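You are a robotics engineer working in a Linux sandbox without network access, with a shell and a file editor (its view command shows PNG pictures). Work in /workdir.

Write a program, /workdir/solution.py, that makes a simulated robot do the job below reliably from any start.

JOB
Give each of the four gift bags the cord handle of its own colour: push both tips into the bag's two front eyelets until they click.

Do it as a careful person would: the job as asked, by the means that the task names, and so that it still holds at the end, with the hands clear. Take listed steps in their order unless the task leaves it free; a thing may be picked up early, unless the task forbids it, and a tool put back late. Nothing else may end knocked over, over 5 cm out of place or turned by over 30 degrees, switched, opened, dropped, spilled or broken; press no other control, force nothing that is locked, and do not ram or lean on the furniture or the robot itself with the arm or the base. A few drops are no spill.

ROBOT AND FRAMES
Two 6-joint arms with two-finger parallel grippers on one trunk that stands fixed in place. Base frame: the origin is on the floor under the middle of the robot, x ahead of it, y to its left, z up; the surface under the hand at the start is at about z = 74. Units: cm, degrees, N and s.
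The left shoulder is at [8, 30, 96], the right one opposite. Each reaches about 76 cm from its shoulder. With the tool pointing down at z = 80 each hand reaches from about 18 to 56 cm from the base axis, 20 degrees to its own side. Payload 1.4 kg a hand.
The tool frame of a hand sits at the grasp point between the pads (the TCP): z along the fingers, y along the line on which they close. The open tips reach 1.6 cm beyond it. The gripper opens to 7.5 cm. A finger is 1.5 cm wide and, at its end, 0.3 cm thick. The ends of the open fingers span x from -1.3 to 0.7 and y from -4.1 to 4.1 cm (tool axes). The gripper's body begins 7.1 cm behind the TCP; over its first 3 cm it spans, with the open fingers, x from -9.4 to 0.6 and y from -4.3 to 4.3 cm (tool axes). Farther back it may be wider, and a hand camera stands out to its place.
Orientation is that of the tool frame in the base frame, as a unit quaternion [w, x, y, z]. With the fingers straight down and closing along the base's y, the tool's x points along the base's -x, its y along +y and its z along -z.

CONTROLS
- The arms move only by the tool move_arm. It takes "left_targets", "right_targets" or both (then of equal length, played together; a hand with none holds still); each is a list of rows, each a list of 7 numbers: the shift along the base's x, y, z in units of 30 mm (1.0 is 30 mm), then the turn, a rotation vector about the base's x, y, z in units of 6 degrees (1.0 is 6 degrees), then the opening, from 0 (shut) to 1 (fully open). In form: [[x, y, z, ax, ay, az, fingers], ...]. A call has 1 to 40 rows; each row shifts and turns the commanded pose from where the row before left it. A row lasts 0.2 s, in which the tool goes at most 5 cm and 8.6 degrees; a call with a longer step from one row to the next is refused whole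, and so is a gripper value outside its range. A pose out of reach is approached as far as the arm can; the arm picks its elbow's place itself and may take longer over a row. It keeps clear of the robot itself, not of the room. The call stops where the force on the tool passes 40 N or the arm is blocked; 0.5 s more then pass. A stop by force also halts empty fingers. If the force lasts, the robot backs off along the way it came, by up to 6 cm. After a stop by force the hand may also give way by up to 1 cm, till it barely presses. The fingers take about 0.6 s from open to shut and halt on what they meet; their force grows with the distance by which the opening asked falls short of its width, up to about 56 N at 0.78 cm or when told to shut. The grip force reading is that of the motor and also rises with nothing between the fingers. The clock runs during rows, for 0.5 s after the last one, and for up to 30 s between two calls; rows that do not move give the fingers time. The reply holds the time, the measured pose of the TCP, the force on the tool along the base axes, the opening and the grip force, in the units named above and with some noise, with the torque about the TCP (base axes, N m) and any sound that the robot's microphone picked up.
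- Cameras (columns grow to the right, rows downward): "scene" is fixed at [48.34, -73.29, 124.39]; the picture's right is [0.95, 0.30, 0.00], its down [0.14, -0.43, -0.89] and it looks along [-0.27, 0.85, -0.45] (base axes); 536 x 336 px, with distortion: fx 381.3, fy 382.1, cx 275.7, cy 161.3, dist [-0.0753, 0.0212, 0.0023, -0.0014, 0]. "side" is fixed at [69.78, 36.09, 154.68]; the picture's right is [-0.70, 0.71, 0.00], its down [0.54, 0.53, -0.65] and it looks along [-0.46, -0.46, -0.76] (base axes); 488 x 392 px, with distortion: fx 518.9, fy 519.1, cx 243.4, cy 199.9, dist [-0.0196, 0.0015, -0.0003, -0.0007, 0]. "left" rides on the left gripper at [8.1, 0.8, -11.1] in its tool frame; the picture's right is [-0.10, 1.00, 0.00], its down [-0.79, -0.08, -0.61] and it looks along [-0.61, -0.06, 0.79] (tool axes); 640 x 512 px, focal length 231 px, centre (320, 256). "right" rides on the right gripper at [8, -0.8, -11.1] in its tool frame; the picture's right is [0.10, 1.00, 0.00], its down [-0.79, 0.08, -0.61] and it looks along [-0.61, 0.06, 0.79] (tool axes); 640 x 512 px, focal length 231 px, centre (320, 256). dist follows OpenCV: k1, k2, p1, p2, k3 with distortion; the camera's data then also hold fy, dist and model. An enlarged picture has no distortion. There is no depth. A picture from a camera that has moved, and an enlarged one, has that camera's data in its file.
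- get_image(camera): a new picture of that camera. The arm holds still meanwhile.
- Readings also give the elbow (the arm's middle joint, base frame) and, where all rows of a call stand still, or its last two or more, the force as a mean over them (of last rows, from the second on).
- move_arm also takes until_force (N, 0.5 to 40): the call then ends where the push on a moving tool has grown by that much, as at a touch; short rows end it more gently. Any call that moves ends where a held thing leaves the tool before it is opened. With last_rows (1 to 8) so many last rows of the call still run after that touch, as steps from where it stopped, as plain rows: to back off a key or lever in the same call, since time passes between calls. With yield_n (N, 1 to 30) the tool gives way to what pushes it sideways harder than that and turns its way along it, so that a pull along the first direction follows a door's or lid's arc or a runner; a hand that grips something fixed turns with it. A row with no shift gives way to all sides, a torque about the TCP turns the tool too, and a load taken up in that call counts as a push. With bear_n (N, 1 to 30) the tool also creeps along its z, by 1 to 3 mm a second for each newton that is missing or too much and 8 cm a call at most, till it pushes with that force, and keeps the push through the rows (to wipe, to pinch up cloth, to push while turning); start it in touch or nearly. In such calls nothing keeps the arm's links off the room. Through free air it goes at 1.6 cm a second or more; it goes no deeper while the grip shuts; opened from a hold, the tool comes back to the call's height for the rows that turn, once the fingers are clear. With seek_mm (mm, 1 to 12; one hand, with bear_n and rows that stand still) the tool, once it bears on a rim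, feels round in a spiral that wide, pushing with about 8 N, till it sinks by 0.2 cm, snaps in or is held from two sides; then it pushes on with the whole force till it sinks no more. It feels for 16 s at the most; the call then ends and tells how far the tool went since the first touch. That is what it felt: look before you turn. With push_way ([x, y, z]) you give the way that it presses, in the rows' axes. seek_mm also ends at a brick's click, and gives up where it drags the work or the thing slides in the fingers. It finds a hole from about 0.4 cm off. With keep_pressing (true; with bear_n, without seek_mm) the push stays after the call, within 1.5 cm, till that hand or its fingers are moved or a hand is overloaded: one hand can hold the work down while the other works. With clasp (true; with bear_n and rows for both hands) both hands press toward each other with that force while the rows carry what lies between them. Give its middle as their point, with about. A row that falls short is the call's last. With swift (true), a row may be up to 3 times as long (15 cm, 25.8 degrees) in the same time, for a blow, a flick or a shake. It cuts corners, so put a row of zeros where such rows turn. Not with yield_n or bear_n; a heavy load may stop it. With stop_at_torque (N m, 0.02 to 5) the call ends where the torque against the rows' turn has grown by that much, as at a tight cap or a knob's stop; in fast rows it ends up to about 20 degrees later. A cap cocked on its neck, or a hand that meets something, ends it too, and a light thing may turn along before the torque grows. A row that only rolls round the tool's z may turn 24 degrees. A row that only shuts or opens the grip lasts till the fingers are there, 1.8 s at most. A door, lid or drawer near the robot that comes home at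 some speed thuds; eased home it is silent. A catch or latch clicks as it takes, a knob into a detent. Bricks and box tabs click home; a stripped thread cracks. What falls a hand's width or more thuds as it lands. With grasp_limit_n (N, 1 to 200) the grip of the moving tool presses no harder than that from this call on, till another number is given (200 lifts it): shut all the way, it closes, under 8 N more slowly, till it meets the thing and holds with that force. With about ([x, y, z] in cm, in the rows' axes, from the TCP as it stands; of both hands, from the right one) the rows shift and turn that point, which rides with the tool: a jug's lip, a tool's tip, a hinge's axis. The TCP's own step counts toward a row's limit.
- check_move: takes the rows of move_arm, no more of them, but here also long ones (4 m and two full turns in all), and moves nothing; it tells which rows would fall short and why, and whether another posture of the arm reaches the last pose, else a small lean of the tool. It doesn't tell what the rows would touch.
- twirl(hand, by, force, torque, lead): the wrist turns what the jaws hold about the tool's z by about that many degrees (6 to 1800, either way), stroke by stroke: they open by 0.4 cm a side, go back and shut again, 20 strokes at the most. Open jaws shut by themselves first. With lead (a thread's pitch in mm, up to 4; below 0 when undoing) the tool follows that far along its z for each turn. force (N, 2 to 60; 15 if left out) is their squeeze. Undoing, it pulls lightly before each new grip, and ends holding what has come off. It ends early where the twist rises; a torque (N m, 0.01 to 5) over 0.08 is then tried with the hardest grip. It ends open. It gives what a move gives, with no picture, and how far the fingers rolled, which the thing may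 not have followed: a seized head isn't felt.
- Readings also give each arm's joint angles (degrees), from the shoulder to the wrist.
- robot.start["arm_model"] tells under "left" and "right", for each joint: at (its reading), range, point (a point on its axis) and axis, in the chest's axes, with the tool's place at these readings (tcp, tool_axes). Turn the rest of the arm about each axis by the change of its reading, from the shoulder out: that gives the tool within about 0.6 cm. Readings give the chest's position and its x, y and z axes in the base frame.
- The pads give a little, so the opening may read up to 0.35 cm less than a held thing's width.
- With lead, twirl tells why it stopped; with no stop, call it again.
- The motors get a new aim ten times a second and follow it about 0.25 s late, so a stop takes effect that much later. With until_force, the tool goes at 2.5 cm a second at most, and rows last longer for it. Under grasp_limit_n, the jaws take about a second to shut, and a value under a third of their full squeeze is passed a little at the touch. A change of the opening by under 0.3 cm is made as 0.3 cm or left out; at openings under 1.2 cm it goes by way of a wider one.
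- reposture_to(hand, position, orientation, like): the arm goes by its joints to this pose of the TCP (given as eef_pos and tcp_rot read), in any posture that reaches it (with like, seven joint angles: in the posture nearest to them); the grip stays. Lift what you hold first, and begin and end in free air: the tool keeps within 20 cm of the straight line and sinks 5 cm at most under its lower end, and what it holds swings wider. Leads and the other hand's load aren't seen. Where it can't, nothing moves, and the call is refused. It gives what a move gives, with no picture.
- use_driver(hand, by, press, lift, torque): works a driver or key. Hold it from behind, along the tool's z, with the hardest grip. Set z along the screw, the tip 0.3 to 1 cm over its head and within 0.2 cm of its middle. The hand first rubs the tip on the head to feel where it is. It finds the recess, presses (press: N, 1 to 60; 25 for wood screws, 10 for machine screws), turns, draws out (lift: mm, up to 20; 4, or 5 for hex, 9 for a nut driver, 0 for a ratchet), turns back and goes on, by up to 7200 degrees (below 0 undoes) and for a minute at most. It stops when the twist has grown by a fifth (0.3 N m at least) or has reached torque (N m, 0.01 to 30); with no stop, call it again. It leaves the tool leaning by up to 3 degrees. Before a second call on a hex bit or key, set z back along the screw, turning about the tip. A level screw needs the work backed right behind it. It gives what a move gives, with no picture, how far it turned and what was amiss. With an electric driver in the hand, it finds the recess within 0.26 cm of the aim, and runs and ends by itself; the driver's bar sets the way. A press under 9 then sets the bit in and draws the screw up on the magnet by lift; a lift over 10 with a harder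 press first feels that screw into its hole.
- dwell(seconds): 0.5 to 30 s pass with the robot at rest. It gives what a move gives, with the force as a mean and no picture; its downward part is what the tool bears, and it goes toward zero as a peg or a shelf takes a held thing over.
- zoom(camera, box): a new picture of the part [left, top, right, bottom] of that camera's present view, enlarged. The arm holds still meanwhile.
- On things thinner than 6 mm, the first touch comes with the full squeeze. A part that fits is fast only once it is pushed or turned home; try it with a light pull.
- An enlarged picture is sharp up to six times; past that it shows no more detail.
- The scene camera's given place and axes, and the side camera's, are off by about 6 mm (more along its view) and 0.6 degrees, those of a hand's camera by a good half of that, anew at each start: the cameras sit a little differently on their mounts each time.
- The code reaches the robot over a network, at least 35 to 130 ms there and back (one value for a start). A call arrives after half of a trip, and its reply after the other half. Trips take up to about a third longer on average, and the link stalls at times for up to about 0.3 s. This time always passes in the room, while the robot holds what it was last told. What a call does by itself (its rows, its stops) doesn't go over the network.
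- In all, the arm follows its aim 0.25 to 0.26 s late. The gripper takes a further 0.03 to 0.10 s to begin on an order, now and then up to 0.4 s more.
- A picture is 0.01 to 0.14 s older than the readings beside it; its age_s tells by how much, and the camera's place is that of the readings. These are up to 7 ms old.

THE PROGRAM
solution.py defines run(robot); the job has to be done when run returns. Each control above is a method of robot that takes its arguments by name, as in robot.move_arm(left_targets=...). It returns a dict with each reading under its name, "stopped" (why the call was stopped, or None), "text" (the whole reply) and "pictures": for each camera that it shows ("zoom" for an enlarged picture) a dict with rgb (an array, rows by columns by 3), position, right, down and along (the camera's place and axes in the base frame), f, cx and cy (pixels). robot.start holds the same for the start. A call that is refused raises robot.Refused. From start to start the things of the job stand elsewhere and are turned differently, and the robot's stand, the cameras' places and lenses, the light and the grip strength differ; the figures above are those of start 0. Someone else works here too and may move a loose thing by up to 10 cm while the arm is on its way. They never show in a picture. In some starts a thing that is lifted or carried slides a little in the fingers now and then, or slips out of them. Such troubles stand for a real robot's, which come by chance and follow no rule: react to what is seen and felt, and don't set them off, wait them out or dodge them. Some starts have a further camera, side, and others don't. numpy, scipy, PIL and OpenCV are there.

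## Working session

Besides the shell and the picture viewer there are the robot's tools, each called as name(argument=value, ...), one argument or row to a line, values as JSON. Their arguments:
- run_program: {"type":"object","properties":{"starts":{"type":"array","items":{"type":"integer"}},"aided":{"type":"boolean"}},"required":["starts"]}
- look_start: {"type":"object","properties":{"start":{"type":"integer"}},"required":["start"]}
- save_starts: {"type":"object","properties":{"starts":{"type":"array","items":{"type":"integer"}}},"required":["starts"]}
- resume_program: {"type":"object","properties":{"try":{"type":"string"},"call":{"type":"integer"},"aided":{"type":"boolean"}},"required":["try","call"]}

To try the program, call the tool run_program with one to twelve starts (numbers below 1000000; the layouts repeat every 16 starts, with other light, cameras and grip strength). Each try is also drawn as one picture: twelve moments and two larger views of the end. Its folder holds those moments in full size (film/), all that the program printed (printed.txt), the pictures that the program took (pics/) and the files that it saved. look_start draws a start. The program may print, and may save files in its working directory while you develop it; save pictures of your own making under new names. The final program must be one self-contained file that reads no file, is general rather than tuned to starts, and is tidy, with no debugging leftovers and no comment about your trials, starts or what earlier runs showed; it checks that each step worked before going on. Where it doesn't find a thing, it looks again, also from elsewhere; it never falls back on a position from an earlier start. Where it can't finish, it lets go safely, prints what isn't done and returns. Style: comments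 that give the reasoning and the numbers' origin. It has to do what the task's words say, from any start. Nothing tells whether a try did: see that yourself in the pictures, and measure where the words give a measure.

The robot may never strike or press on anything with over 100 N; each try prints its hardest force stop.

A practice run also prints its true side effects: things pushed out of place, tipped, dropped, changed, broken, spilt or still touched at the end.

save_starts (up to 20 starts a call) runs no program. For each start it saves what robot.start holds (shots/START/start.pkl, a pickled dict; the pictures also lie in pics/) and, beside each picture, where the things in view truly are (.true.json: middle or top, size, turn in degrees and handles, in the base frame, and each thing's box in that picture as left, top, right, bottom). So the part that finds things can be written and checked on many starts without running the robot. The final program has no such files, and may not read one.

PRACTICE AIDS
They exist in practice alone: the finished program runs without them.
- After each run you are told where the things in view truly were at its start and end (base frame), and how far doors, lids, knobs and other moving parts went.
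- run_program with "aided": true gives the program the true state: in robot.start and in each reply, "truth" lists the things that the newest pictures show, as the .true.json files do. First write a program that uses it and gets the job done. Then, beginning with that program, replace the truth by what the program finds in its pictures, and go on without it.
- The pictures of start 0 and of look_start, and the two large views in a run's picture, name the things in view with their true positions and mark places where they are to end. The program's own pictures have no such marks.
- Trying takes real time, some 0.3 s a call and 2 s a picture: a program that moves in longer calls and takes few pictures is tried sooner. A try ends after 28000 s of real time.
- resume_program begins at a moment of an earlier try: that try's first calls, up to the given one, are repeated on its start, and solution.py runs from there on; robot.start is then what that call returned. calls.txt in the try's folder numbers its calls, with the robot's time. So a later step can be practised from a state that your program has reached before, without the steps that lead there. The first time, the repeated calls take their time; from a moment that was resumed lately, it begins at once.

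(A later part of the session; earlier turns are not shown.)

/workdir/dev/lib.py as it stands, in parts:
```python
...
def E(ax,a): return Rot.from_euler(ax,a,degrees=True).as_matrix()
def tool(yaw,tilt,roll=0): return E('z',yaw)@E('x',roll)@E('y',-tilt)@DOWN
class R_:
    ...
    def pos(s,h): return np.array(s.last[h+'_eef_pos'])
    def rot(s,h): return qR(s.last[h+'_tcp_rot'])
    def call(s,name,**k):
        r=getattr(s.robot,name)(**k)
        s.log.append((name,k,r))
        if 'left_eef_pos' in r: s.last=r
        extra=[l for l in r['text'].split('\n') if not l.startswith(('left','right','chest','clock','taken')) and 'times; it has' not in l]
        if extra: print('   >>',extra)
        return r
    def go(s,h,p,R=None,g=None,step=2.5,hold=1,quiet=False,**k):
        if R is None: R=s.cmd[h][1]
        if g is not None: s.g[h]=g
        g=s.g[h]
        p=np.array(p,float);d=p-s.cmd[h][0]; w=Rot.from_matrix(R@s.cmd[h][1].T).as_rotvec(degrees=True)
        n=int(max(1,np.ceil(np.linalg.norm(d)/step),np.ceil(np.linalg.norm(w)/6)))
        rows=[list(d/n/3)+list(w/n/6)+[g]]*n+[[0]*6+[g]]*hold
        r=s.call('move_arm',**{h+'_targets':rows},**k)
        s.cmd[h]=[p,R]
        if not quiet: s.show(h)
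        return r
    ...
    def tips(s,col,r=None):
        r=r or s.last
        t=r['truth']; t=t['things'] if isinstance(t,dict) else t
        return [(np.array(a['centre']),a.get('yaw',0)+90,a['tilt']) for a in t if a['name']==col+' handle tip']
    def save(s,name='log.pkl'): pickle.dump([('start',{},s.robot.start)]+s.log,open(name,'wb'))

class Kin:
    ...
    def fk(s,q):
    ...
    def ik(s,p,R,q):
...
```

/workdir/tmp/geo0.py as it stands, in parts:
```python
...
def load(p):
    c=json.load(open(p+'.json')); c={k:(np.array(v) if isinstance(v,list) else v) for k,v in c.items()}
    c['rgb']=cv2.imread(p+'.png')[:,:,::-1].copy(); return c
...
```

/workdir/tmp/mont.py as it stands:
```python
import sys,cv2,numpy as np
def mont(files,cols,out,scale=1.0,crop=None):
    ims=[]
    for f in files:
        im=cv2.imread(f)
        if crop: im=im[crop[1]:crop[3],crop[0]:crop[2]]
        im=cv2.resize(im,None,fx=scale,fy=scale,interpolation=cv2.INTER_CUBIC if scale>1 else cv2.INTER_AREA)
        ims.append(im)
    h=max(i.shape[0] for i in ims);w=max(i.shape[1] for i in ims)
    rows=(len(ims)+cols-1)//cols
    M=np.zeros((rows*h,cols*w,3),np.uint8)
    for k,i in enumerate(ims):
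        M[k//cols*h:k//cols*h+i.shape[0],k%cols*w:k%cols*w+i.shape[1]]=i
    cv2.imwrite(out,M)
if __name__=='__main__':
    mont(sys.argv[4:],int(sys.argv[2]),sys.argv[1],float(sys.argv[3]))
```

resume_program(
  try="004_start0",
  call=28,
  aided=true,
)

```text
start 0: the program ran to its end; ended at 55 s after 7 calls; force stops 0; side effects: gift blue handle right is still touched; picture: runs/006_start0/film.png
truly, at the start (base frame, cm): red cord handle middle [30.5, -12.9, 74.3]; red handle tip middle [36.1, -8.9, 74.6], turned -76.0 degrees; red handle tip middle [37.3, -13.7, 74.6], turned -76.0 degrees; yellow cord handle middle [27.4, 8.7, 74.3]; yellow handle tip middle [34.3, 8.7, 74.6], turned -111.0 degrees; yellow handle tip middle [32.5, 4.1, 74.6], turned -111.0 degrees; blue cord handle middle [33.6, -21.2, 74.3]; blue handle tip middle [40.4, -19.6, 74.6], turned -98.0 degrees; blue handle tip middle [39.7, -24.6, 74.6], turned -98.0 degrees; green cord handle middle [32.6, -1.6, 74.3]; green handle tip middle [38.0, 2.7, 74.6], turned -73.0 degrees; green handle tip middle [39.5, -2.1, 74.6], turned -73.0 degrees; bridge middle [39.5, 34.2, 74.6], turned -90.0 degrees; bridge middle [39.5, 39.8, 74.6], turned -90.0 degrees; feed plate middle [47.5, 26.5, 75.3], turned 0.0 degrees; bearing block middle [37.3, 46.8, 75.3], turned -90.0 degrees
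truly, at the end (base frame, cm): red cord handle middle [30.5, -12.9, 74.3]; red handle tip middle [36.1, -8.9, 74.6], turned -76.0 degrees; red handle tip middle [37.3, -13.7, 74.6], turned -76.0 degrees; yellow cord handle middle [27.4, 8.7, 74.3]; yellow handle tip middle [34.3, 8.7, 74.6], turned -111.0 degrees; yellow handle tip middle [32.5, 4.1, 74.6], turned -111.0 degrees; blue cord handle middle [40.1, -20.4, 79.3]; blue handle tip middle [40.4, -19.2, 74.6], turned -98.0 degrees; blue handle tip middle [45.6, -17.8, 85.9], turned -89.0 degrees; green cord handle middle [32.6, -1.6, 74.3]; green handle tip middle [38.0, 2.7, 74.6], turned -73.0 degrees; green handle tip middle [39.5, -2.1, 74.6], turned -73.0 degrees; bridge middle [39.5, 34.2, 74.6], turned -90.0 degrees; bridge middle [39.5, 39.8, 74.6], turned -90.0 degrees; feed plate middle [47.5, 26.5, 75.3], turned 0.0 degrees; bearing block middle [37.3, 46.8, 75.3], turned -90.0 degrees
1 r cmd [ 44.05 -17.71  86.48] err [-0.41  0.12 -0.31] [-0.02 -0.18  0.11] F [-1.3, 0.0, -0.7] w 1.05 55.8 
       [ 43.64 -17.59  86.17] (array([ 44.5, -17.5,  85.2]), -2.0, 89)
   >> ['the right tool went since the first touch: [0.45, -0.19, 0.28]']
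2 r cmd [ 44.05 -17.71  86.48] err [ 1.36 -0.54  0.39] [ 2.46 13.28  2.19] F [-10.7, 4.9, -3.1] w 1.05 55.4 
       [ 45.41 -18.25  86.87] (array([ 45.7, -17.8,  85.5]), 0.0, 81)
4 r cmd [ 44.05 -17.71  86.48] err [ 1.37 -0.56  0.39] [ 2.49 13.28  2.55] F [-12.5, 3.9, -3.4] w 1.05 55.8 
       [ 45.42 -18.27  86.87] (array([ 45.7, -17.8,  85.5]), 1.0, 81)
5 r cmd [ 44.05 -17.71  86.48] err [ 1.7  -0.56  0.85] [ 1.52 25.    2.23] F [-23.6, 3.3, 1.6] w 1.05 56.2 
       [ 45.75 -18.27  87.33] (array([ 45.6, -17.8,  85.9]), 1.0, 69)
7 r cmd [ 44.05 -17.71  86.48] err [ 1.7  -0.56  0.86] [ 1.49 25.11  2.34] F [-23.7, 3.6, 2.0] w 1.05 56.3 
       [ 45.75 -18.27  87.34] (array([ 45.6, -17.8,  85.9]), 1.0, 69)
```

```bash
cd /workdir; cat >> dev/lib.py <<'E'

class JA:
    def __init__(s,r,h):
        s.r=r;s.h=h;s.K=Kin(pickle.load(open('/workdir/shots/0/start.pkl','rb')) if 'arm_model' not in r.robot.start else r.robot.start,h)
    def q(s):
        l=s.r.last;h=s.h
        return s.K.ik(s.r.pos(h),s.r.rot(h),np.array(l[h+'_joint angles'])[s.K.idx])[0]
    def qc(s): return s.K.ik(*s.r.cmd[s.h],s.q())[0]
    def goq(s,q,**k):
        p,R,_=s.K.fk(q); k.setdefault('quiet',True); return s.r.go(s.h,p,R,**k)
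E
cat > solution.py <<'E'
import sys; sys.path.insert(0,'/workdir/dev')
from lib import *
def run(robot):
    r=R_(robot); h='right'; a=JA(r,h)
    r.go(h,[38,-17,88],tool(0,30),quiet=True)
    q0=a.qc(); out=[]
    seq=list(np.arange(0,3.1,0.5))+[3,3]+list(np.arange(2.5,-3.1,-0.5))+[-3,-3]+list(np.arange(-2.5,0.1,0.5))+[6,6,6,0,0,0,-6,-6,0,0,2,-2,2,-2]
    for d in seq:
        a.goq(q0+d,hold=1); out.append(np.r_[d,a.q()-q0])
    # degauss
    for st in (6,-6):
        a.goq(q0+st); 
        rows=[];p,R=r.cmd[h]
        for d in [0,2.2,-2.0,1.8,-1.6,1.4,-1.2,1.0,-0.8,0.6,0]:
            pp,RR,_=a.K.fk(q0+d)
            n=3 if d==0 and not rows else 1
            rows+=[list((pp-p)/3/n)+list(Rot.from_matrix(RR@R.T).as_rotvec(degrees=True)/6/n)+[1]]*n;p,R=pp,RR
        try:
            r.call('move_arm',right_targets=rows,swift=True);r.cmd[h]=[p,R];out.append(np.r_[99,a.q()-q0])
        except robot.Refused as e: print(e)
    np.save('id.npy',out)
E
```

```text
(no output)
```

run_program(
  starts=[0,21],
)

```text
start 0: the program ran to its end; ended at 58 s after 48 calls; force stops 0; side effects: none; picture: runs/007_start0/film.png
truly, at the start (base frame, cm): red cord handle middle [30.5, -12.9, 74.3]; red handle tip middle [36.1, -8.9, 74.6], turned -76.0 degrees; red handle tip middle [37.3, -13.7, 74.6], turned -76.0 degrees; yellow cord handle middle [27.4, 8.7, 74.3]; yellow handle tip middle [34.3, 8.7, 74.6], turned -111.0 degrees; yellow handle tip middle [32.5, 4.1, 74.6], turned -111.0 degrees; blue cord handle middle [33.6, -21.2, 74.3]; blue handle tip middle [40.4, -19.6, 74.6], turned -98.0 degrees; blue handle tip middle [39.7, -24.6, 74.6], turned -98.0 degrees; green cord handle middle [32.6, -1.6, 74.3]; green handle tip middle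 [38.0, 2.7, 74.6], turned -73.0 degrees; green handle tip middle [39.5, -2.1, 74.6], turned -73.0 degrees; bridge middle [39.5, 34.2, 74.6], turned -90.0 degrees; bridge middle [39.5, 39.8, 74.6], turned -90.0 degrees; feed plate middle [47.5, 26.5, 75.3], turned 0.0 degrees; bearing block middle [37.3, 46.8, 75.3], turned -90.0 degrees
truly, at the end (base frame, cm): red cord handle middle [30.5, -12.9, 74.3]; red handle tip middle [36.1, -8.9, 74.6], turned -76.0 degrees; red handle tip middle [37.3, -13.7, 74.6], turned -76.0 degrees; yellow cord handle middle [27.4, 8.7, 74.3]; yellow handle tip middle [34.3, 8.7, 74.6], turned -111.0 degrees; yellow handle tip middle [32.5, 4.1, 74.6], turned -111.0 degrees; blue cord handle middle [33.6, -21.2, 74.3]; blue handle tip middle [40.4, -19.6, 74.6], turned -98.0 degrees; blue handle tip middle [39.7, -24.6, 74.6], turned -98.0 degrees; green cord handle middle [32.6, -1.6, 74.3]; green handle tip middle [38.0, 2.7, 74.6], turned -73.0 degrees; green handle tip middle [39.5, -2.1, 74.6], turned -73.0 degrees; bridge middle [39.5, 34.2, 74.6], turned -90.0 degrees; bridge middle [39.5, 39.8, 74.6], turned -90.0 degrees; feed plate middle [47.5, 26.5, 75.3], turned 0.0 degrees; bearing block middle [37.3, 46.8, 75.3], turned -90.0 degrees

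start 21: the program ran to its end; ended at 59 s after 48 calls; force stops 0; side effects: none; picture: runs/007_start21/film.png
truly, at the start (base frame, cm): red cord handle middle [29.1, -7.2, 74.3]; red handle tip middle [35.7, -5.1, 74.6], turned -94.0 degrees; red handle tip middle [35.4, -10.1, 74.6], turned -94.0 degrees; yellow cord handle middle [35.2, 20.9, 74.3]; yellow handle tip middle [41.9, 19.0, 74.6], turned -127.0 degrees; yellow handle tip middle [38.9, 15.0, 74.6], turned -127.0 degrees; blue cord handle middle [30.1, -24.7, 74.3]; blue handle tip middle [35.7, -20.6, 74.6], turned -75.0 degrees; blue handle tip middle [37.0, -25.4, 74.6], turned -75.0 degrees; green cord handle middle [32.1, 5.5, 74.3]; green handle tip middle [38.1, 9.0, 74.6], turned -80.0 degrees; green handle tip middle [38.9, 4.1, 74.6], turned -80.0 degrees; feed plate middle [47.5, 31.5, 75.3], turned 0.0 degrees
truly, at the end (base frame, cm): red cord handle middle [29.1, -7.2, 74.3]; red handle tip middle [35.7, -5.1, 74.6], turned -94.0 degrees; red handle tip middle [35.4, -10.1, 74.6], turned -94.0 degrees; yellow cord handle middle [35.2, 20.9, 74.3]; yellow handle tip middle [41.9, 19.0, 74.6], turned -127.0 degrees; yellow handle tip middle [38.9, 15.0, 74.6], turned -127.0 degrees; blue cord handle middle [30.1, -24.7, 74.3]; blue handle tip middle [35.7, -20.6, 74.6], turned -75.0 degrees; blue handle tip middle [37.0, -25.4, 74.6], turned -75.0 degrees; green cord handle middle [32.1, 5.5, 74.3]; green handle tip middle [38.1, 9.0, 74.6], turned -80.0 degrees; green handle tip middle [38.9, 4.1, 74.6], turned -80.0 degrees; feed plate middle [47.5, 31.5, 75.3], turned 0.0 degrees
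```

```bash
cd /workdir; python3 -c "
import numpy as np
np.set_printoptions(precision=2,suppress=True,linewidth=200)
a=np.load('runs/007_start0/id.npy');b=np.load('runs/007_start21/id.npy')
for x,y in zip(a,b): d=x[0] if x[0]<50 else 0; print('%5.1f'%x[0],x[1:]-d,y[1:]-d)
"; python3 -c "import matplotlib; print(matplotlib.__version__)"
```

```text
  0.0 [-0.56 -0.67 -0.78  0.89 -1.05 -1.31] [ 0.21  0.83 -0.91  1.08 -1.01  0.57]
  0.5 [-0.69 -0.87 -0.7   0.31 -1.13 -1.22] [-0.14  0.3  -0.65  0.53 -0.87  0.14]
  1.0 [-0.53 -0.96 -0.56 -0.11 -0.83 -0.89] [-0.5  -0.12 -1.18  0.15 -0.89 -0.32]
  1.5 [-0.34 -0.84 -0.71 -0.62 -0.65 -0.74] [-0.7  -0.59 -1.18 -0.29 -0.94 -0.78]
  2.0 [-0.62 -0.85 -0.6  -0.98 -1.04 -1.25] [-0.7  -0.78 -1.22 -0.7  -1.03 -1.13]
  2.5 [-0.53 -0.99 -0.47 -1.37 -0.9  -0.8 ] [-0.58 -0.87 -0.91 -1.02 -0.82 -0.86]
  3.0 [-0.55 -0.83 -0.54 -1.32 -0.76 -1.08] [-0.78 -0.82 -1.17 -0.79 -1.17 -1.13]
  3.0 [-0.57 -0.77 -0.62 -1.21 -0.82 -1.08] [-0.74 -0.82 -1.11 -0.83 -1.16 -1.09]
  3.0 [-0.56 -0.77 -0.58 -1.23 -0.81 -1.07] [-0.76 -0.83 -1.07 -0.85 -1.14 -0.99]
  2.5 [-0.14 -0.3  -0.06 -0.62 -0.4  -0.62] [-0.32 -0.39 -0.48 -0.51 -0.62 -0.58]
  2.0 [ 0.15  0.12  0.49 -0.26  0.1  -0.24] [-0.01  0.16 -0.12  0.17 -0.2  -0.01]
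  1.5 [0.07 0.59 0.98 0.24 0.22 0.23] [0.41 0.62 0.36 0.67 0.18 0.44]
  1.0 [0.38 1.12 1.28 0.73 0.36 0.7 ] [0.34 1.13 0.82 1.12 0.55 0.85]
  0.5 [0.35 1.2  0.97 0.96 0.49 0.91] [0.21 1.5  1.   1.21 0.34 0.51]
  0.0 [0.16 1.26 0.87 1.15 0.35 0.57] [0.27 1.67 0.72 1.33 0.46 0.72]
 -0.5 [0.26 1.4  0.71 0.92 0.45 0.8 ] [0.51 1.2  1.25 0.98 0.81 1.13]
 -1.0 [0.06 1.14 0.99 1.03 0.44 0.69] [0.28 1.47 0.85 1.37 0.5  0.6 ]
 -1.5 [0.5  1.18 1.15 0.84 0.83 0.76] [0.27 1.3  1.11 1.15 0.5  0.9 ]
 -2.0 [0.07 1.02 1.33 0.66 0.38 0.88] [0.37 1.61 1.01 1.24 0.65 0.6 ]
 -2.5 [-0.01  1.33  0.99  1.05  0.19  0.65] [0.52 1.53 0.83 1.44 0.77 0.94]
 -3.0 [-0.    1.11  1.16  1.02  0.22  0.53] [0.08 1.27 1.21 1.15 0.08 0.44]
 -3.0 [-0.05  1.08  1.14  1.    0.05  0.41] [0.15 1.25 1.2  1.11 0.29 0.57]
 -3.0 [-0.04  1.04  1.19  0.91  0.13  0.51] [0.15 1.28 1.12 1.17 0.29 0.57]
 -2.5 [-0.39  0.58  0.65  0.28 -0.27 -0.  ] [-0.14  0.73  0.62  0.74 -0.13  0.14]
 -2.0 [-0.57  0.08  0.11 -0.11 -0.64 -0.34] [-0.56  0.29  0.04  0.37 -0.65 -0.38]
 -1.5 [-0.73 -0.3  -0.51 -0.45 -0.99 -0.89] [-0.47 -0.25 -0.33 -0.29 -0.54 -0.85]
 -1.0 [-0.7  -0.84 -0.68 -0.99 -1.06 -1.08] [-0.62 -0.73 -0.73 -0.77 -1.07 -1.21]
 -0.5 [-0.54 -1.01 -0.65 -0.99 -0.69 -0.91] [-0.51 -0.5  -1.24 -0.87 -0.61 -0.67]
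  0.0 [-0.36 -0.8  -0.78 -1.09 -0.72 -0.95] [-0.63 -0.94 -0.81 -1.28 -0.94 -1.08]
  6.0 [-0.15 -0.77 -0.49 -0.81 -0.93 -0.65] [-0.92 -1.15 -0.52 -0.95 -1.18 -1.47]
  6.0 [-0.12 -0.82 -0.48 -0.59 -0.88 -0.6 ] [-0.93 -1.16 -0.47 -0.98 -1.18 -1.48]
  6.0 [-0.16 -0.74 -0.56 -0.48 -0.96 -0.61] [-0.92 -1.16 -0.44 -1.01 -1.18 -1.47]
  0.0 [0.06 1.21 1.01 0.35 0.86 0.87] [0.05 1.4  0.71 1.37 0.26 0.74]
  0.0 [0.04 1.13 1.06 0.21 0.76 0.74] [0.08 1.36 0.75 1.27 0.3  0.64]
  0.0 [0.04 1.14 1.02 0.24 0.76 0.73] [0.15 1.42 0.65 1.38 0.45 0.79]
 -6.0 [0.46 1.18 0.76 1.39 0.69 1.03] [0.27 1.39 1.1  0.98 0.56 1.02]
 -6.0 [0.42 1.17 0.73 1.38 0.52 0.93] [0.3  1.4  1.01 1.05 0.58 1.04]
  0.0 [-0.19 -1.12 -0.41 -0.94 -0.82 -0.73] [-0.56 -0.84 -0.78 -1.   -0.93 -0.97]
  0.0 [-0.21 -1.12 -0.39 -0.95 -0.8  -0.64] [-0.57 -0.85 -0.73 -1.04 -0.9  -0.86]
  2.0 [-0.37 -1.01 -0.44 -1.03 -0.89 -1.03] [-0.5  -0.9  -0.72 -1.12 -0.85 -1.21]
 -2.0 [-0.03  0.83  1.13  0.7   0.18  0.69] [0.16 1.44 0.67 1.02 0.4  0.63]
  2.0 [-0.23 -0.59 -0.6  -1.05 -0.93 -0.86] [-0.61 -0.58 -1.04 -0.77 -0.96 -0.89]
 -2.0 [0.56 1.44 0.84 0.37 0.81 0.87] [0.34 1.09 0.89 1.12 0.63 0.74]
 99.0 [-0.1   0.58  0.65  0.34  0.04  0.07] [0.   0.64 0.2  0.7  0.25 0.24]
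 99.0 [ 0.03  0.22  0.2   0.55 -0.14 -0.3 ] [-0.15  0.28  0.51  0.27 -0.23 -0.33]Traceback (most recent call last):
  File "<string>", line 1, in <module>
    import matplotlib; print(matplotlib.__version__)
    ^^^^^^^^^^^^^^^^^
ModuleNotFoundError: No module named 'matplotlib'
```

```bash
cd /workdir; cat >> dev/lib.py <<'E'
BAND=np.array([0.4,1.05,0.85,1.05,0.65,0.85]); OFF=np.array([-0.2,0.2,0.15,0.05,-0.25,-0.15]); KP=np.array([80,80,80,10,10,10.])
def place(a,p,R,F=None,at=None,**k):
    q=a.q();qd,e=a.K.ik(np.array(p,float),R,q);d=qd-q
    qc=qd+BAND*np.clip(d/0.12,-1,1)-OFF
    if F is not None:
        pp,_,J=a.K.fk(qd)
        w=np.r_[np.array(F)/100,np.cross((at-pp)/100,F)]
        qc=qc+np.degrees(J.T@w/KP)
    a.goq(qc,**k)
    return a.r.pos(a.h)-p,Rot.from_matrix(a.r.rot(a.h)@R.T).as_rotvec(degrees=True)
E
cat > solution.py <<'E'
import sys; sys.path.insert(0,'/workdir/dev')
from lib import *
def run(robot):
    r=R_(robot); h='right'; r.g[h]=0; a=JA(r,h)
    r.cmd[h]=[np.array([47.3-2.25-1.0,-17.4,84.7])-tool(0,25)@np.array([-0.3,0,0.95])+[0.07,0.19,-0.35],tool(0,25)]
    R=tool(2,25); p=np.array([43.6,-17.85,86.2])
    for dx in (0,0,0.3,0.6,0.9,1.2,1.5):
        print(dx,*place(a,p+[dx,0,0],R),r.last[h+'_wrist_force'],r.tips('blue')[1])
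    r.call('zoom',camera=h,box=[260,190,380,286])
    for F in (2,4,6,8,10,12,14,16,18,20,22,24):
        pp=p+[1.8,0,0]
        print(F,*place(a,pp,R,[F,0,0],pp+[2.5,0,-1]),r.last[h+'_wrist_force'],r.tips('blue')[1],r.last['stopped'])
    r.call('zoom',camera=h,box=[260,190,380,286])
    for F in (12,0,-3,-5,0):
        pp=p+[1.8,0,0]
        print(F,*place(a,pp,R,[F,0,0],pp+[2.5,0,-1]),r.last[h+'_wrist_force'],r.tips('blue')[1],r.last['stopped'])
    r.go(h,r.cmd[h][0],g=0.4,hold=3)
    r.go(h,r.cmd[h][0]+[-3,0,4])
    r.call('zoom',camera=h,box=[220,150,420,310])
    r.call('zoom',camera='scene',box=[300,160,410,300])
    print(r.tips('blue'))
    r.save()
E
```

```text
(no output)
```

resume_program(
  try="004_start0",
  call=28,
  aided=true,
)

```text
start 0: the program ran to its end; ended at 55 s after 30 calls; force stops 1, the hardest at 42 N; side effects: none; picture: runs/008_start0/film.png
truly, at the start (base frame, cm): red cord handle middle [30.5, -12.9, 74.3]; red handle tip middle [36.1, -8.9, 74.6], turned -76.0 degrees; red handle tip middle [37.3, -13.7, 74.6], turned -76.0 degrees; yellow cord handle middle [27.4, 8.7, 74.3]; yellow handle tip middle [34.3, 8.7, 74.6], turned -111.0 degrees; yellow handle tip middle [32.5, 4.1, 74.6], turned -111.0 degrees; blue cord handle middle [33.6, -21.2, 74.3]; blue handle tip middle [40.4, -19.6, 74.6], turned -98.0 degrees; blue handle tip middle [39.7, -24.6, 74.6], turned -98.0 degrees; green cord handle middle [32.6, -1.6, 74.3]; green handle tip middle [38.0, 2.7, 74.6], turned -73.0 degrees; green handle tip middle [39.5, -2.1, 74.6], turned -73.0 degrees; bridge middle [39.5, 34.2, 74.6], turned -90.0 degrees; bridge middle [39.5, 39.8, 74.6], turned -90.0 degrees; feed plate middle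 [47.5, 26.5, 75.3], turned 0.0 degrees; bearing block middle [37.3, 46.8, 75.3], turned -90.0 degrees
truly, at the end (base frame, cm): red cord handle middle [30.5, -12.9, 74.3]; red handle tip middle [36.1, -8.9, 74.6], turned -76.0 degrees; red handle tip middle [37.3, -13.7, 74.6], turned -76.0 degrees; yellow cord handle middle [27.4, 8.7, 74.3]; yellow handle tip middle [34.3, 8.7, 74.6], turned -111.0 degrees; yellow handle tip middle [32.5, 4.1, 74.6], turned -111.0 degrees; blue cord handle middle [40.3, -20.4, 78.0]; blue handle tip middle [40.4, -19.2, 74.6], turned -98.0 degrees; blue handle tip middle [45.8, -17.9, 85.3], turned -88.0 degrees; green cord handle middle [32.6, -1.6, 74.3]; green handle tip middle [38.0, 2.7, 74.6], turned -73.0 degrees; green handle tip middle [39.5, -2.1, 74.6], turned -73.0 degrees; bridge middle [39.5, 34.2, 74.6], turned -90.0 degrees; bridge middle [39.5, 39.8, 74.6], turned -90.0 degrees; feed plate middle [47.5, 26.5, 75.3], turned 0.0 degrees; bearing block middle [37.3, 46.8, 75.3], turned -90.0 degrees
.31  0.15 -0.07] [-14.0, -1.5, 0.9] (array([ 45.7, -17.8,  85.4]), 0.0, 88) None
12 [-0.13 -0.13  0.28] [-0.29  0.04 -0.18] [-12.8, -1.8, 0.8] (array([ 45.7, -17.8,  85.4]), 0.0, 88) None
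14 [-0.08 -0.1   0.29] [-0.31 -0.19 -0.07] [-14.3, -1.9, 1.3] (array([ 45.7, -17.8,  85.4]), 0.0, 88) None
16 [ 0.01 -0.15  0.32] [-0.25 -0.44 -0.3 ] [-17.1, -2.1, 0.0] (array([ 45.8, -17.8,  85.4]), 0.0, 88) None
18 [ 0.11 -0.14  0.35] [-0.28 -0.55 -0.18] [-19.2, -2.3, -0.8] (array([ 45.8, -17.8,  85.4]), 0.0, 88) None
20 [ 0.17 -0.12  0.34] [-0.25 -0.66 -0.3 ] [-18.9, -2.0, 0.2] (array([ 45.8, -17.8,  85.4]), 0.0, 88) None
22 [ 0.22 -0.14  0.35] [-0.27 -0.77 -0.19] [-20.5, -1.1, -0.3] (array([ 45.9, -17.8,  85.4]), 0.0, 88) None
   >> ['stops so far: 1', 'stopped in row 2 (right hand): the arm was blocked; the commanded pose is now the measured one']
24 [-0.23 -0.12  0.25] [-0.31  0.04 -0.07] [-1.1, 1.4, 0.6] (array([ 45.9, -17.8,  85.4]), 0.0, 88) stopped in row 2 (right hand): the arm was blocked; the commanded pose is now the measured one
   >> ['stops so far: 1']
12 [-0.52  0.21 -0.36] [-1.84  3.88  1.25] [-4.8, -3.8, 21.0] (array([ 45.9, -17.8,  85.1]), 1.0, 98) None
   >> ['stops so far: 2, the hardest at 42 N', 'stopped in row 5 (right hand): the force on the tool passed its limit at 42 N (the readings are from after the stop); the commanded pose is now the measured one']
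0 [-0.44  0.14 -0.32] [-2.75  3.61  1.63] [-1.2, 0.1, 5.9] (array([ 45.9, -17.8,  85. ]), 2.0, 101) stopped in row 5 (right hand): the force on the tool passed its limit at 42 N (the readings are from after the stop); the commanded pose is now the measured one
   >> ['stops so far: 2, the hardest at 42 N']
-3 [-0.5   0.15 -0.33] [-2.75  3.72  1.63] [2.0, -0.4, 6.4] (array([ 45.9, -17.8,  85. ]), 2.0, 101) None
   >> ['stops so far: 2, the hardest at 42 N']
-5 [-0.65  0.11 -0.37] [-2.78  4.08  1.74] [3.4, -0.8, 8.7] (array([ 45.9, -17.8,  85. ]), 2.0, 101) None
   >> ['stops so far: 2, the hardest at 42 N']
0 [-0.41  0.09 -0.28] [-2.72  3.5   1.52] [-0.9, -0.6, 4.1] (array([ 45.9, -17.8,  85. ]), 2.0, 101) None
   >> ['stops so far: 2, the hardest at 42 N']
27 r cmd [ 45.64 -17.72  86.82] err [-0.69 -0.01 -0.91] [-4.03  5.05  2.57] F [-0.8, -0.1, 0.9] w 3.05 0.0 
   >> ['stops so far: 2, the hardest at 42 N']
28 r cmd [ 42.64 -17.72  90.82] err [-0.67 -0.21 -2.01] [-4.25  6.07  3.48] F [2.1, 0.1, 0.4] w 3.05 0.0 
[(array([ 40.4, -19.2,  74.6]), -8.0, 90), (array([ 45.8, -17.9,  85.3]), 2.0, 92)]
```

```bash
cd /workdir; cat runs/008*/printed.txt | sed 's/array//' | cut -c1-170
```

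```text
0 [-0.12 -0.01 -0.05] [-0.18  0.4  -0.16] [0.4, 1.1, -1.7] (([ 44.3, -17.7,  85.1]), 0.0, 88)
0 [-0.06  0.06 -0.1 ] [0.14 0.04 0.03] [2.6, 1.5, 0.3] (([ 44.4, -17.7,  85. ]), 0.0, 89)
0.3 [-0.13 -0.11  0.05] [-0.06  0.04 -0.14] [-4.2, -1.1, -0.9] (([ 44.6, -17.8,  85.3]), 0.0, 89)
0.6 [-0.19  0.02  0.12] [0.02 0.15 0.  ] [-3.7, -0.9, -0.1] (([ 44.8, -17.7,  85.3]), 0.0, 89)
0.9 [-0.04 -0.07  0.15] [-0.06 -0.29 -0.14] [-2.4, 0.0, -0.6] (([ 45.3, -17.8,  85.3]), 0.0, 89)
1.2 [-0.32 -0.07  0.14] [-0.06  0.04 -0.14] [-3.5, -0.8, 0.5] (([ 45.3, -17.8,  85.3]), 0.0, 89)
1.5 [-0.54 -0.07  0.17] [-0.21  0.87 -0.05] [-5.0, -0.1, 1.4] (([ 45.4, -17.8,  85.4]), 0.0, 88)
2 [-0.62 -0.12  0.19] [-0.35  0.87  0.04] [-7.2, -1.3, 0.9] (([ 45.5, -17.8,  85.4]), 0.0, 88) None
4 [-0.56 -0.11  0.21] [-0.43  0.75 -0.1 ] [-8.6, -1.4, 0.2] (([ 45.5, -17.8,  85.4]), 0.0, 88) None
6 [-0.43 -0.14  0.23] [-0.37  0.51  0.15] [-9.3, -0.9, 0.6] (([ 45.6, -17.8,  85.4]), 0.0, 88) None
8 [-0.29 -0.13  0.26] [-0.31  0.15 -0.07] [-12.4, -2.3, 1.4] (([ 45.7, -17.8,  85.4]), 0.0, 88) None
10 [-0.2  -0.12  0.27] [-0.31  0.15 -0.07] [-14.0, -1.5, 0.9] (([ 45.7, -17.8,  85.4]), 0.0, 88) None
12 [-0.13 -0.13  0.28] [-0.29  0.04 -0.18] [-12.8, -1.8, 0.8] (([ 45.7, -17.8,  85.4]), 0.0, 88) None
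14 [-0.08 -0.1   0.29] [-0.31 -0.19 -0.07] [-14.3, -1.9, 1.3] (([ 45.7, -17.8,  85.4]), 0.0, 88) None
16 [ 0.01 -0.15  0.32] [-0.25 -0.44 -0.3 ] [-17.1, -2.1, 0.0] (([ 45.8, -17.8,  85.4]), 0.0, 88) None
18 [ 0.11 -0.14  0.35] [-0.28 -0.55 -0.18] [-19.2, -2.3, -0.8] (([ 45.8, -17.8,  85.4]), 0.0, 88) None
20 [ 0.17 -0.12  0.34] [-0.25 -0.66 -0.3 ] [-18.9, -2.0, 0.2] (([ 45.8, -17.8,  85.4]), 0.0, 88) None
22 [ 0.22 -0.14  0.35] [-0.27 -0.77 -0.19] [-20.5, -1.1, -0.3] (([ 45.9, -17.8,  85.4]), 0.0, 88) None
   >> ['stops so far: 1', 'stopped in row 2 (right hand): the arm was blocked; the commanded pose is now the measured one']
24 [-0.23 -0.12  0.25] [-0.31  0.04 -0.07] [-1.1, 1.4, 0.6] (([ 45.9, -17.8,  85.4]), 0.0, 88) stopped in row 2 (right hand): the arm was blocked; the commanded pose is n
   >> ['stops so far: 1']
12 [-0.52  0.21 -0.36] [-1.84  3.88  1.25] [-4.8, -3.8, 21.0] (([ 45.9, -17.8,  85.1]), 1.0, 98) None
   >> ['stops so far: 2, the hardest at 42 N', 'stopped in row 5 (right hand): the force on the tool passed its limit at 42 N (the readings are from after the stop); the 
0 [-0.44  0.14 -0.32] [-2.75  3.61  1.63] [-1.2, 0.1, 5.9] (([ 45.9, -17.8,  85. ]), 2.0, 101) stopped in row 5 (right hand): the force on the tool passed its limit at 42
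   >> ['stops so far: 2, the hardest at 42 N']
-3 [-0.5   0.15 -0.33] [-2.75  3.72  1.63] [2.0, -0.4, 6.4] (([ 45.9, -17.8,  85. ]), 2.0, 101) None
   >> ['stops so far: 2, the hardest at 42 N']
-5 [-0.65  0.11 -0.37] [-2.78  4.08  1.74] [3.4, -0.8, 8.7] (([ 45.9, -17.8,  85. ]), 2.0, 101) None
   >> ['stops so far: 2, the hardest at 42 N']
0 [-0.41  0.09 -0.28] [-2.72  3.5   1.52] [-0.9, -0.6, 4.1] (([ 45.9, -17.8,  85. ]), 2.0, 101) None
   >> ['stops so far: 2, the hardest at 42 N']
27 r cmd [ 45.64 -17.72  86.82] err [-0.69 -0.01 -0.91] [-4.03  5.05  2.57] F [-0.8, -0.1, 0.9] w 3.05 0.0 
   >> ['stops so far: 2, the hardest at 42 N']
28 r cmd [ 42.64 -17.72  90.82] err [-0.67 -0.21 -2.01] [-4.25  6.07  3.48] F [2.1, 0.1, 0.4] w 3.05 0.0 
[(([ 40.4, -19.2,  74.6]), -8.0, 90), (array([ 45.8, -17.9,  85.3]), 2.0, 92)]
```

```bash
cd /workdir; python3 -c "
import pickle
L=pickle.load(open('runs/008_start0/log.pkl','rb'))
ks=set(L[1][2])
for i,(n,k,r) in enumerate(L):
    x=set(r)-ks
    if x: print(i,n,{a:r[a] for a in x})
"; P=runs/008_start0/pics; python3 tmp/mont.py tmp/a.png 4 0.75 $(ls $P/*zoom.png | tail -4)
```

```text
0 start {'arm_model': {'left': {'at': [0.43, 4.08, 0.0, 93.61, 82.06, 90.69, -0.68], 'range': [[-148.0, 173.0], [-88.0, 118.0], [0.0, 0.0], [2.0, 175.0], [-88.0, 88.0], [2.0, 178.0], [-118.0, 118.0]], 'point': [[6.0, 30.0, -4.09], [8.0, 29.98, 0.0], [8.0, 29.98, 0.0], [9.88, 29.97, 26.33], [34.96, 29.78, 29.0], [38.94, 29.75, 21.62], [35.01, 29.82, 18.07]], 'axis': [[0.0, 0.0, -1.0], [0.0076, 1.0, 0.0], [0.0, 0.0, 0.0], [0.0076, 1.0, 0.0], [0.0076, 1.0, 0.0], [1.0, -0.0076, 0.0044], [-0.0045, -0.012, 0.9999]], 'slides': [False, False, False, False, False, False, False], 'tcp': [30.67, 30.06, 4.95], 'tool_axes': [[-0.9998, 0.0194, -0.0043], [0.0193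, 0.9997, 0.0121], [0.0045, 0.012, -0.9999]]}, 'right': {'at': [6.73, 1.45, 0.0, 95.51, 82.94, 89.37, 6.18], 'range': [[-148.0, 173.0], [-88.0, 118.0], [0.0, 0.0], [2.0, 175.0], [-88.0, 88.0], [2.0, 178.0], [-118.0, 118.0]], 'point': [[6.0, -30.0, -4.09], [7.99, -29.76, 0.0], [7.99, -29.76, 0.0], [8.65, -29.69, 26.39], [33.52, -26.75, 29.38], [37.46, -26.29, 21.99], [33.54, -26.71, 18.45]], 'axis': [[0.0, 0.0, 1.0], [-0.1172, 0.9931, 0.0], [0.0, 0.0, 0.0], [-0.1172, 0.9931, 0.0], [-0.1172, 0.9931, 0.0], [-0.9931, -0.1172, -0.0018], [0.0005, 0.0111, -0.9999]], 'slides': [False, False, False, False, False, False, False], 'tcp': [29.14, -26.61, 5.35], 'tool_axes': [[-1.0, -0.0097, -0.0006], [-0.0097, 0.9999, 0.0111], [0.0005, 0.0111, -0.9999]]}}, 'taken': ''}
8 zoom {'5.33 times; it has an f, cx and cy of its own': ''}
20 move_arm {'stopped in row 2 (right hand)': 'the arm was blocked; the commanded pose is now the measured one', 'stops so far': 1}
21 zoom {'5.33 times; it has an f, cx and cy of its own': ''}
22 move_arm {'stops so far': 1}
23 move_arm {'stopped in row 5 (right hand)': 'the force on the tool passed its limit at 42 N (the readings are from after the stop); the commanded pose is now the measured one', 'stops so far': '2, the hardest at 42 N'}
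24 move_arm {'stops so far': '2, the hardest at 42 N'}
25 move_arm {'stops so far': '2, the hardest at 42 N'}
26 move_arm {'stops so far': '2, the hardest at 42 N'}
27 move_arm {'stops so far': '2, the hardest at 42 N', 'right_mean force': [0.05, 0.01, 1.53], 'left_mean force': [0.14, -0.03, 0.08]}
28 move_arm {'stops so far': '2, the hardest at 42 N'}
29 zoom {'3.20 times; it has an f, cx and cy of its own': ''}
30 zoom {'2.34 times; it has an f, cx and cy of its own': ''}
```

View /workdir/tmp/a.png

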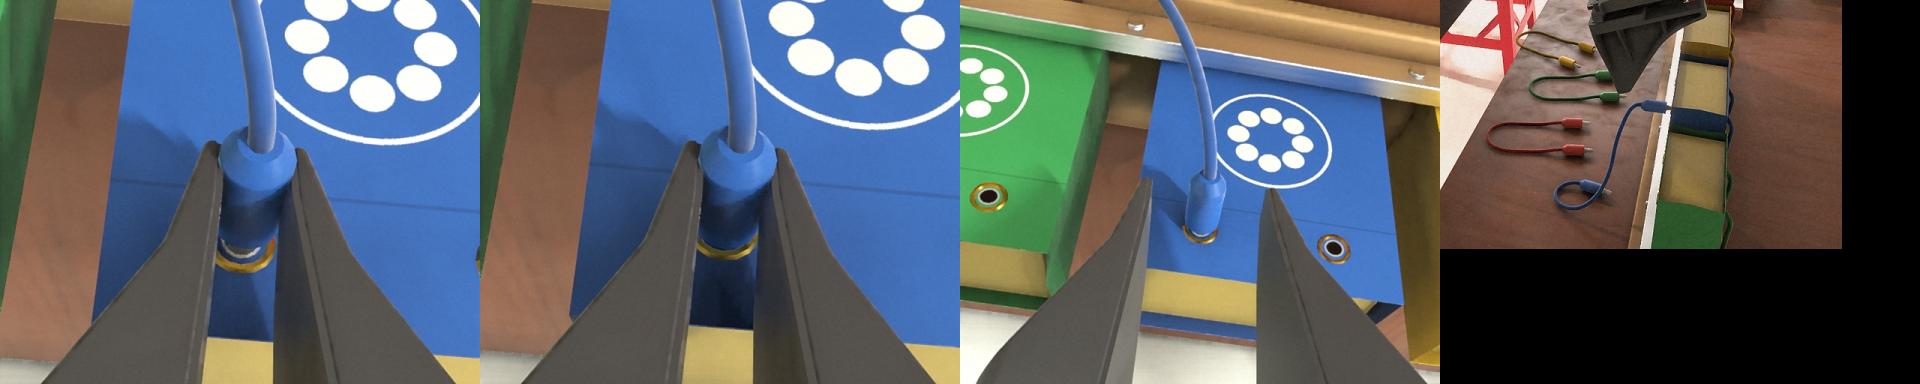

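```bash
cd /workdir; cat > solution.py <<'E'
import sys; sys.path.insert(0,'/workdir/dev')
from lib import *
def run(robot):
    r=R_(robot); h='right'; r.g[h]=0; a=JA(r,h)
    r.cmd[h]=[np.array([47.3-2.25-1.0,-17.4,84.7])-tool(0,25)@np.array([-0.3,0,0.95])+[0.07,0.19,-0.35],tool(0,25)]
    R=tool(2,25); p=np.array([43.6,-17.85,86.2])
    r.go('left',[41,6,92],tool(-80,40),quiet=True)
    r.go('left',[42,-2,88],tool(-80,40),quiet=True)
    r.call('get_image',camera='left')
    for dx in (0,0,0.3,0.6,0.9,1.2,1.5):
        place(a,p+[dx,0,0],R)
        if dx==0.6: r.call('zoom',camera='scene',box=[335,172,395,222])
    for F in (4,8,12,16):
        pp=p+[1.8,0,0]
        print(F,*place(a,pp,R,[F,0,0],pp+[2.5,0,-1]),r.last[h+'_wrist_force'],r.tips('blue')[1],r.last['stopped'])
    r.call('zoom',camera='scene',box=[335,172,395,222])
    r.call('get_image',camera='left')
    r.save()
E
python3 - <<'E'
import re
s=open('/workdir/solution.py').read()
s=s.replace("""    r.go('left',[41,6,92],tool(-80,40),quiet=True)
    r.go('left',[42,-2,88],tool(-80,40),quiet=True)
    r.call('get_image',camera='left')
""","").replace("    r.call('get_image',camera='left')\n","")
open('/workdir/solution.py','w').write(s)
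E
```

```text
(no output)
```

resume_program(
  try="004_start0",
  call=28,
  aided=true,
)

```text
start 0: the program ran to its end; ended at 38 s after 13 calls; force stops 0; side effects: gift blue handle right is still touched; picture: runs/009_start0/film.png
truly, at the start (base frame, cm): red cord handle middle [30.5, -12.9, 74.3]; red handle tip middle [36.1, -8.9, 74.6], turned -76.0 degrees; red handle tip middle [37.3, -13.7, 74.6], turned -76.0 degrees; yellow cord handle middle [27.4, 8.7, 74.3]; yellow handle tip middle [34.3, 8.7, 74.6], turned -111.0 degrees; yellow handle tip middle [32.5, 4.1, 74.6], turned -111.0 degrees; blue cord handle middle [33.6, -21.2, 74.3]; blue handle tip middle [40.4, -19.6, 74.6], turned -98.0 degrees; blue handle tip middle [39.7, -24.6, 74.6], turned -98.0 degrees; green cord handle middle [32.6, -1.6, 74.3]; green handle tip middle [38.0, 2.7, 74.6], turned -73.0 degrees; green handle tip middle [39.5, -2.1, 74.6], turned -73.0 degrees; bridge middle [39.5, 34.2, 74.6], turned -90.0 degrees; bridge middle [39.5, 39.8, 74.6], turned -90.0 degrees; feed plate middle [47.5, 26.5, 75.3], turned 0.0 degrees; bearing block middle [37.3, 46.8, 75.3], turned -90.0 degrees
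truly, at the end (base frame, cm): red cord handle middle [30.5, -12.9, 74.3]; red handle tip middle [36.1, -8.9, 74.6], turned -76.0 degrees; red handle tip middle [37.3, -13.7, 74.6], turned -76.0 degrees; yellow cord handle middle [27.4, 8.7, 74.3]; yellow handle tip middle [34.3, 8.7, 74.6], turned -111.0 degrees; yellow handle tip middle [32.5, 4.1, 74.6], turned -111.0 degrees; blue cord handle middle [40.2, -20.4, 78.3]; blue handle tip middle [40.4, -19.3, 74.6], turned -98.0 degrees; blue handle tip middle [45.8, -17.8, 85.3], turned -90.0 degrees; green cord handle middle [32.6, -1.6, 74.3]; green handle tip middle [38.0, 2.7, 74.6], turned -73.0 degrees; green handle tip middle [39.5, -2.1, 74.6], turned -73.0 degrees; bridge middle [39.5, 34.2, 74.6], turned -90.0 degrees; bridge middle [39.5, 39.8, 74.6], turned -90.0 degrees; feed plate middle [47.5, 26.5, 75.3], turned 0.0 degrees; bearing block middle [37.3, 46.8, 75.3], turned -90.0 degrees
4 [-0.55 -0.13  0.21] [-0.48  0.51  0.13] [-9.3, -1.8, 0.9] (array([ 45.5, -17.8,  85.4]), 0.0, 88) None
8 [-0.3  -0.12  0.24] [-0.4   0.03 -0.21] [-11.6, -0.7, -0.1] (array([ 45.7, -17.8,  85.4]), 0.0, 88) None
12 [-0.13 -0.14  0.28] [-0.28 -0.19 -0.19] [-14.4, -0.8, 0.4] (array([ 45.7, -17.8,  85.4]), 0.0, 88) None
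16 [ 0.03 -0.11  0.33] [-0.28 -0.55 -0.18] [-17.9, -3.0, -0.5] (array([ 45.8, -17.8,  85.3]), 0.0, 88) None
```

```bash
cd /workdir; P=$(ls -d runs/009*)/pics; python3 tmp/mont.py tmp/a.png 2 2 $(ls $P/*zoom.png | tail -2)
```

```text
(no output)
```

View /workdir/tmp/a.png

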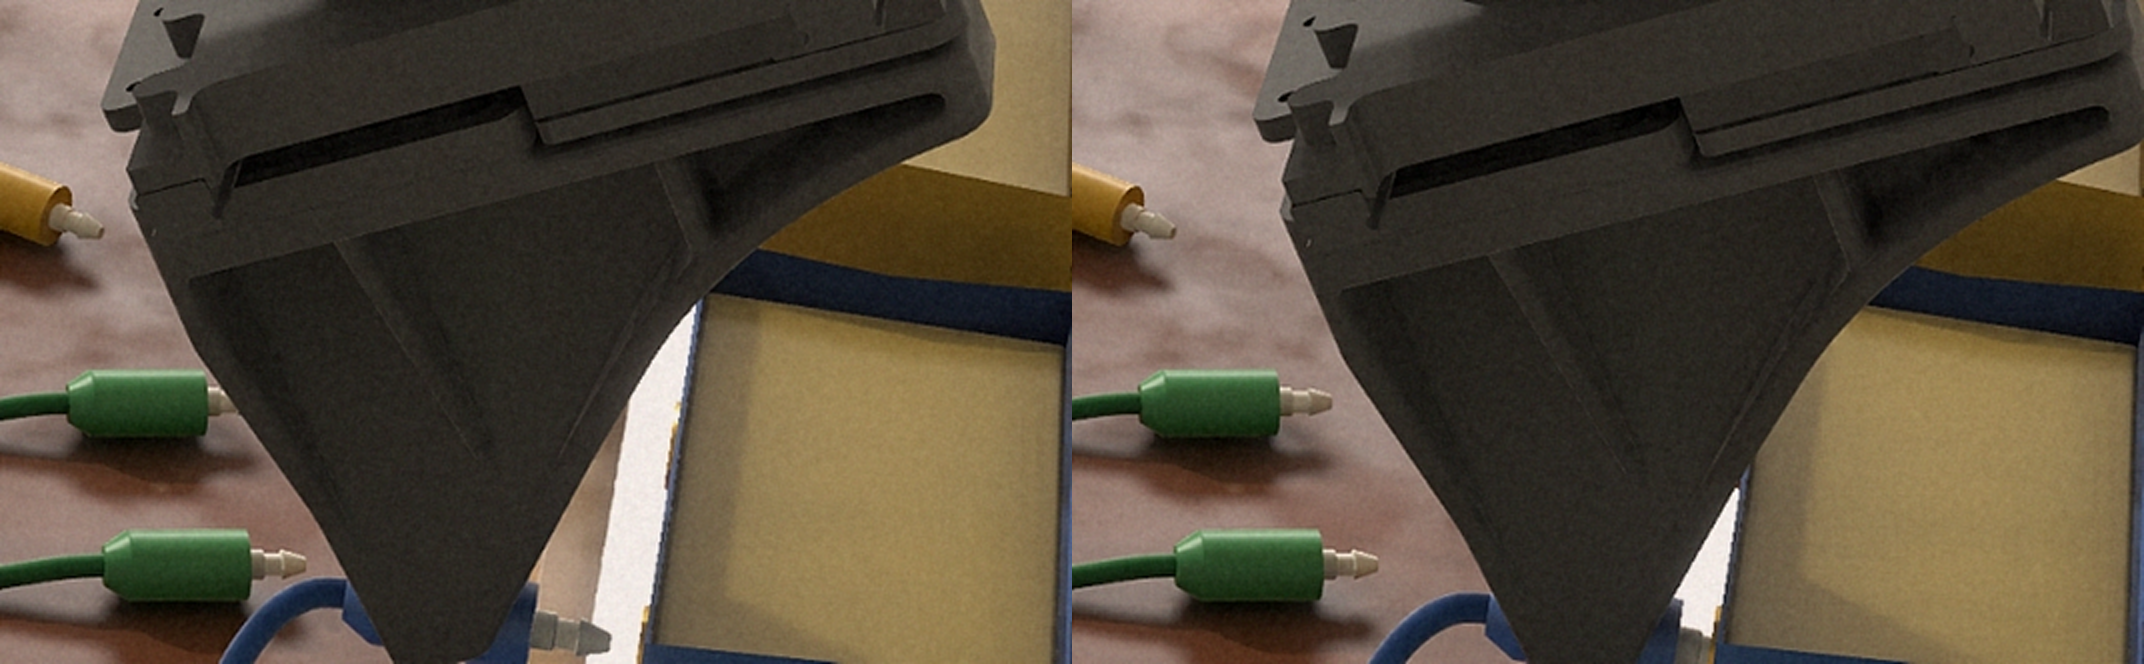

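```bash
cd /workdir; python3 - <<'E'
s=open('/workdir/dev/lib.py').read()
s=s.replace("""        if extra: print('   >>',extra)
""","""        extra=[l for l in extra if 'so far' not in l]
        if extra: print('   >>',extra)
""").replace("""        s.cmd[h]=[p,R]
        if not quiet""","""        s.cmd[h]=[p,R] if not r['stopped'] else [s.pos(h),s.rot(h)]
        if not quiet""")
open('/workdir/dev/lib.py','w').write(s)
E
cat > solution.py <<'E'
import sys; sys.path.insert(0,'/workdir/dev')
from lib import *
def run(robot):
    r=R_(robot); h='right'; a=JA(r,h)
    T=r.tips('blue')
    c,yaw,_=min(T,key=lambda t:t[0][1])
    d=E('z',yaw)[:,0]
    TILT=40
    R=tool(yaw,TILT)
    b=c-0.55*d
    p=b-R@np.array([0,0,1.0])
    r.go(h,p+[0,0,5],R,g=0.45,quiet=True)
    place(a,p+[0,0,1.5],R);place(a,p+[0,0,0.5],R)
    print(*place(a,p,R),r.last[h+'_wrist_force'])
    r.go(h,r.cmd[h][0],g=0,hold=3)
    r.go(h,r.cmd[h][0]+[0,0,5],quiet=True)
    R=tool(0,TILT)
    p=np.array([44,-17.8,85.3])+[-1.2,0,0.75]
    place(a,p,R)
    for i in range(3):
        t=r.tips('blue')[1]; print(t)
        R=E('z',-t[1])@E('y',t[2]-90)@r.rot(h) if i==0 else R
        p=r.pos(h)+[44.4,-17.8,85.3]-t[0]
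        place(a,p,R)
    for dx in (0.3,0.6,0.9):
        print(dx,*place(a,p+[dx,0,0],R),r.last[h+'_wrist_force'],r.tips('blue')[1])
    pp=p+[1.5,0,0]
    for F in (2,4,8,12,16,20,22,24,26,28):
        print(F,*place(a,pp,R,[F,0,0],pp+[2.8,0,-0.75]),r.last[h+'_wrist_force'],r.tips('blue')[1],r.last['stopped'])
        if r.last['stopped']: break
    r.call('zoom',camera='scene',box=[335,180,395,230])
    r.call('zoom',camera=h,box=[260,190,380,286])
    r.save()
E
```

```text
(no output)
```

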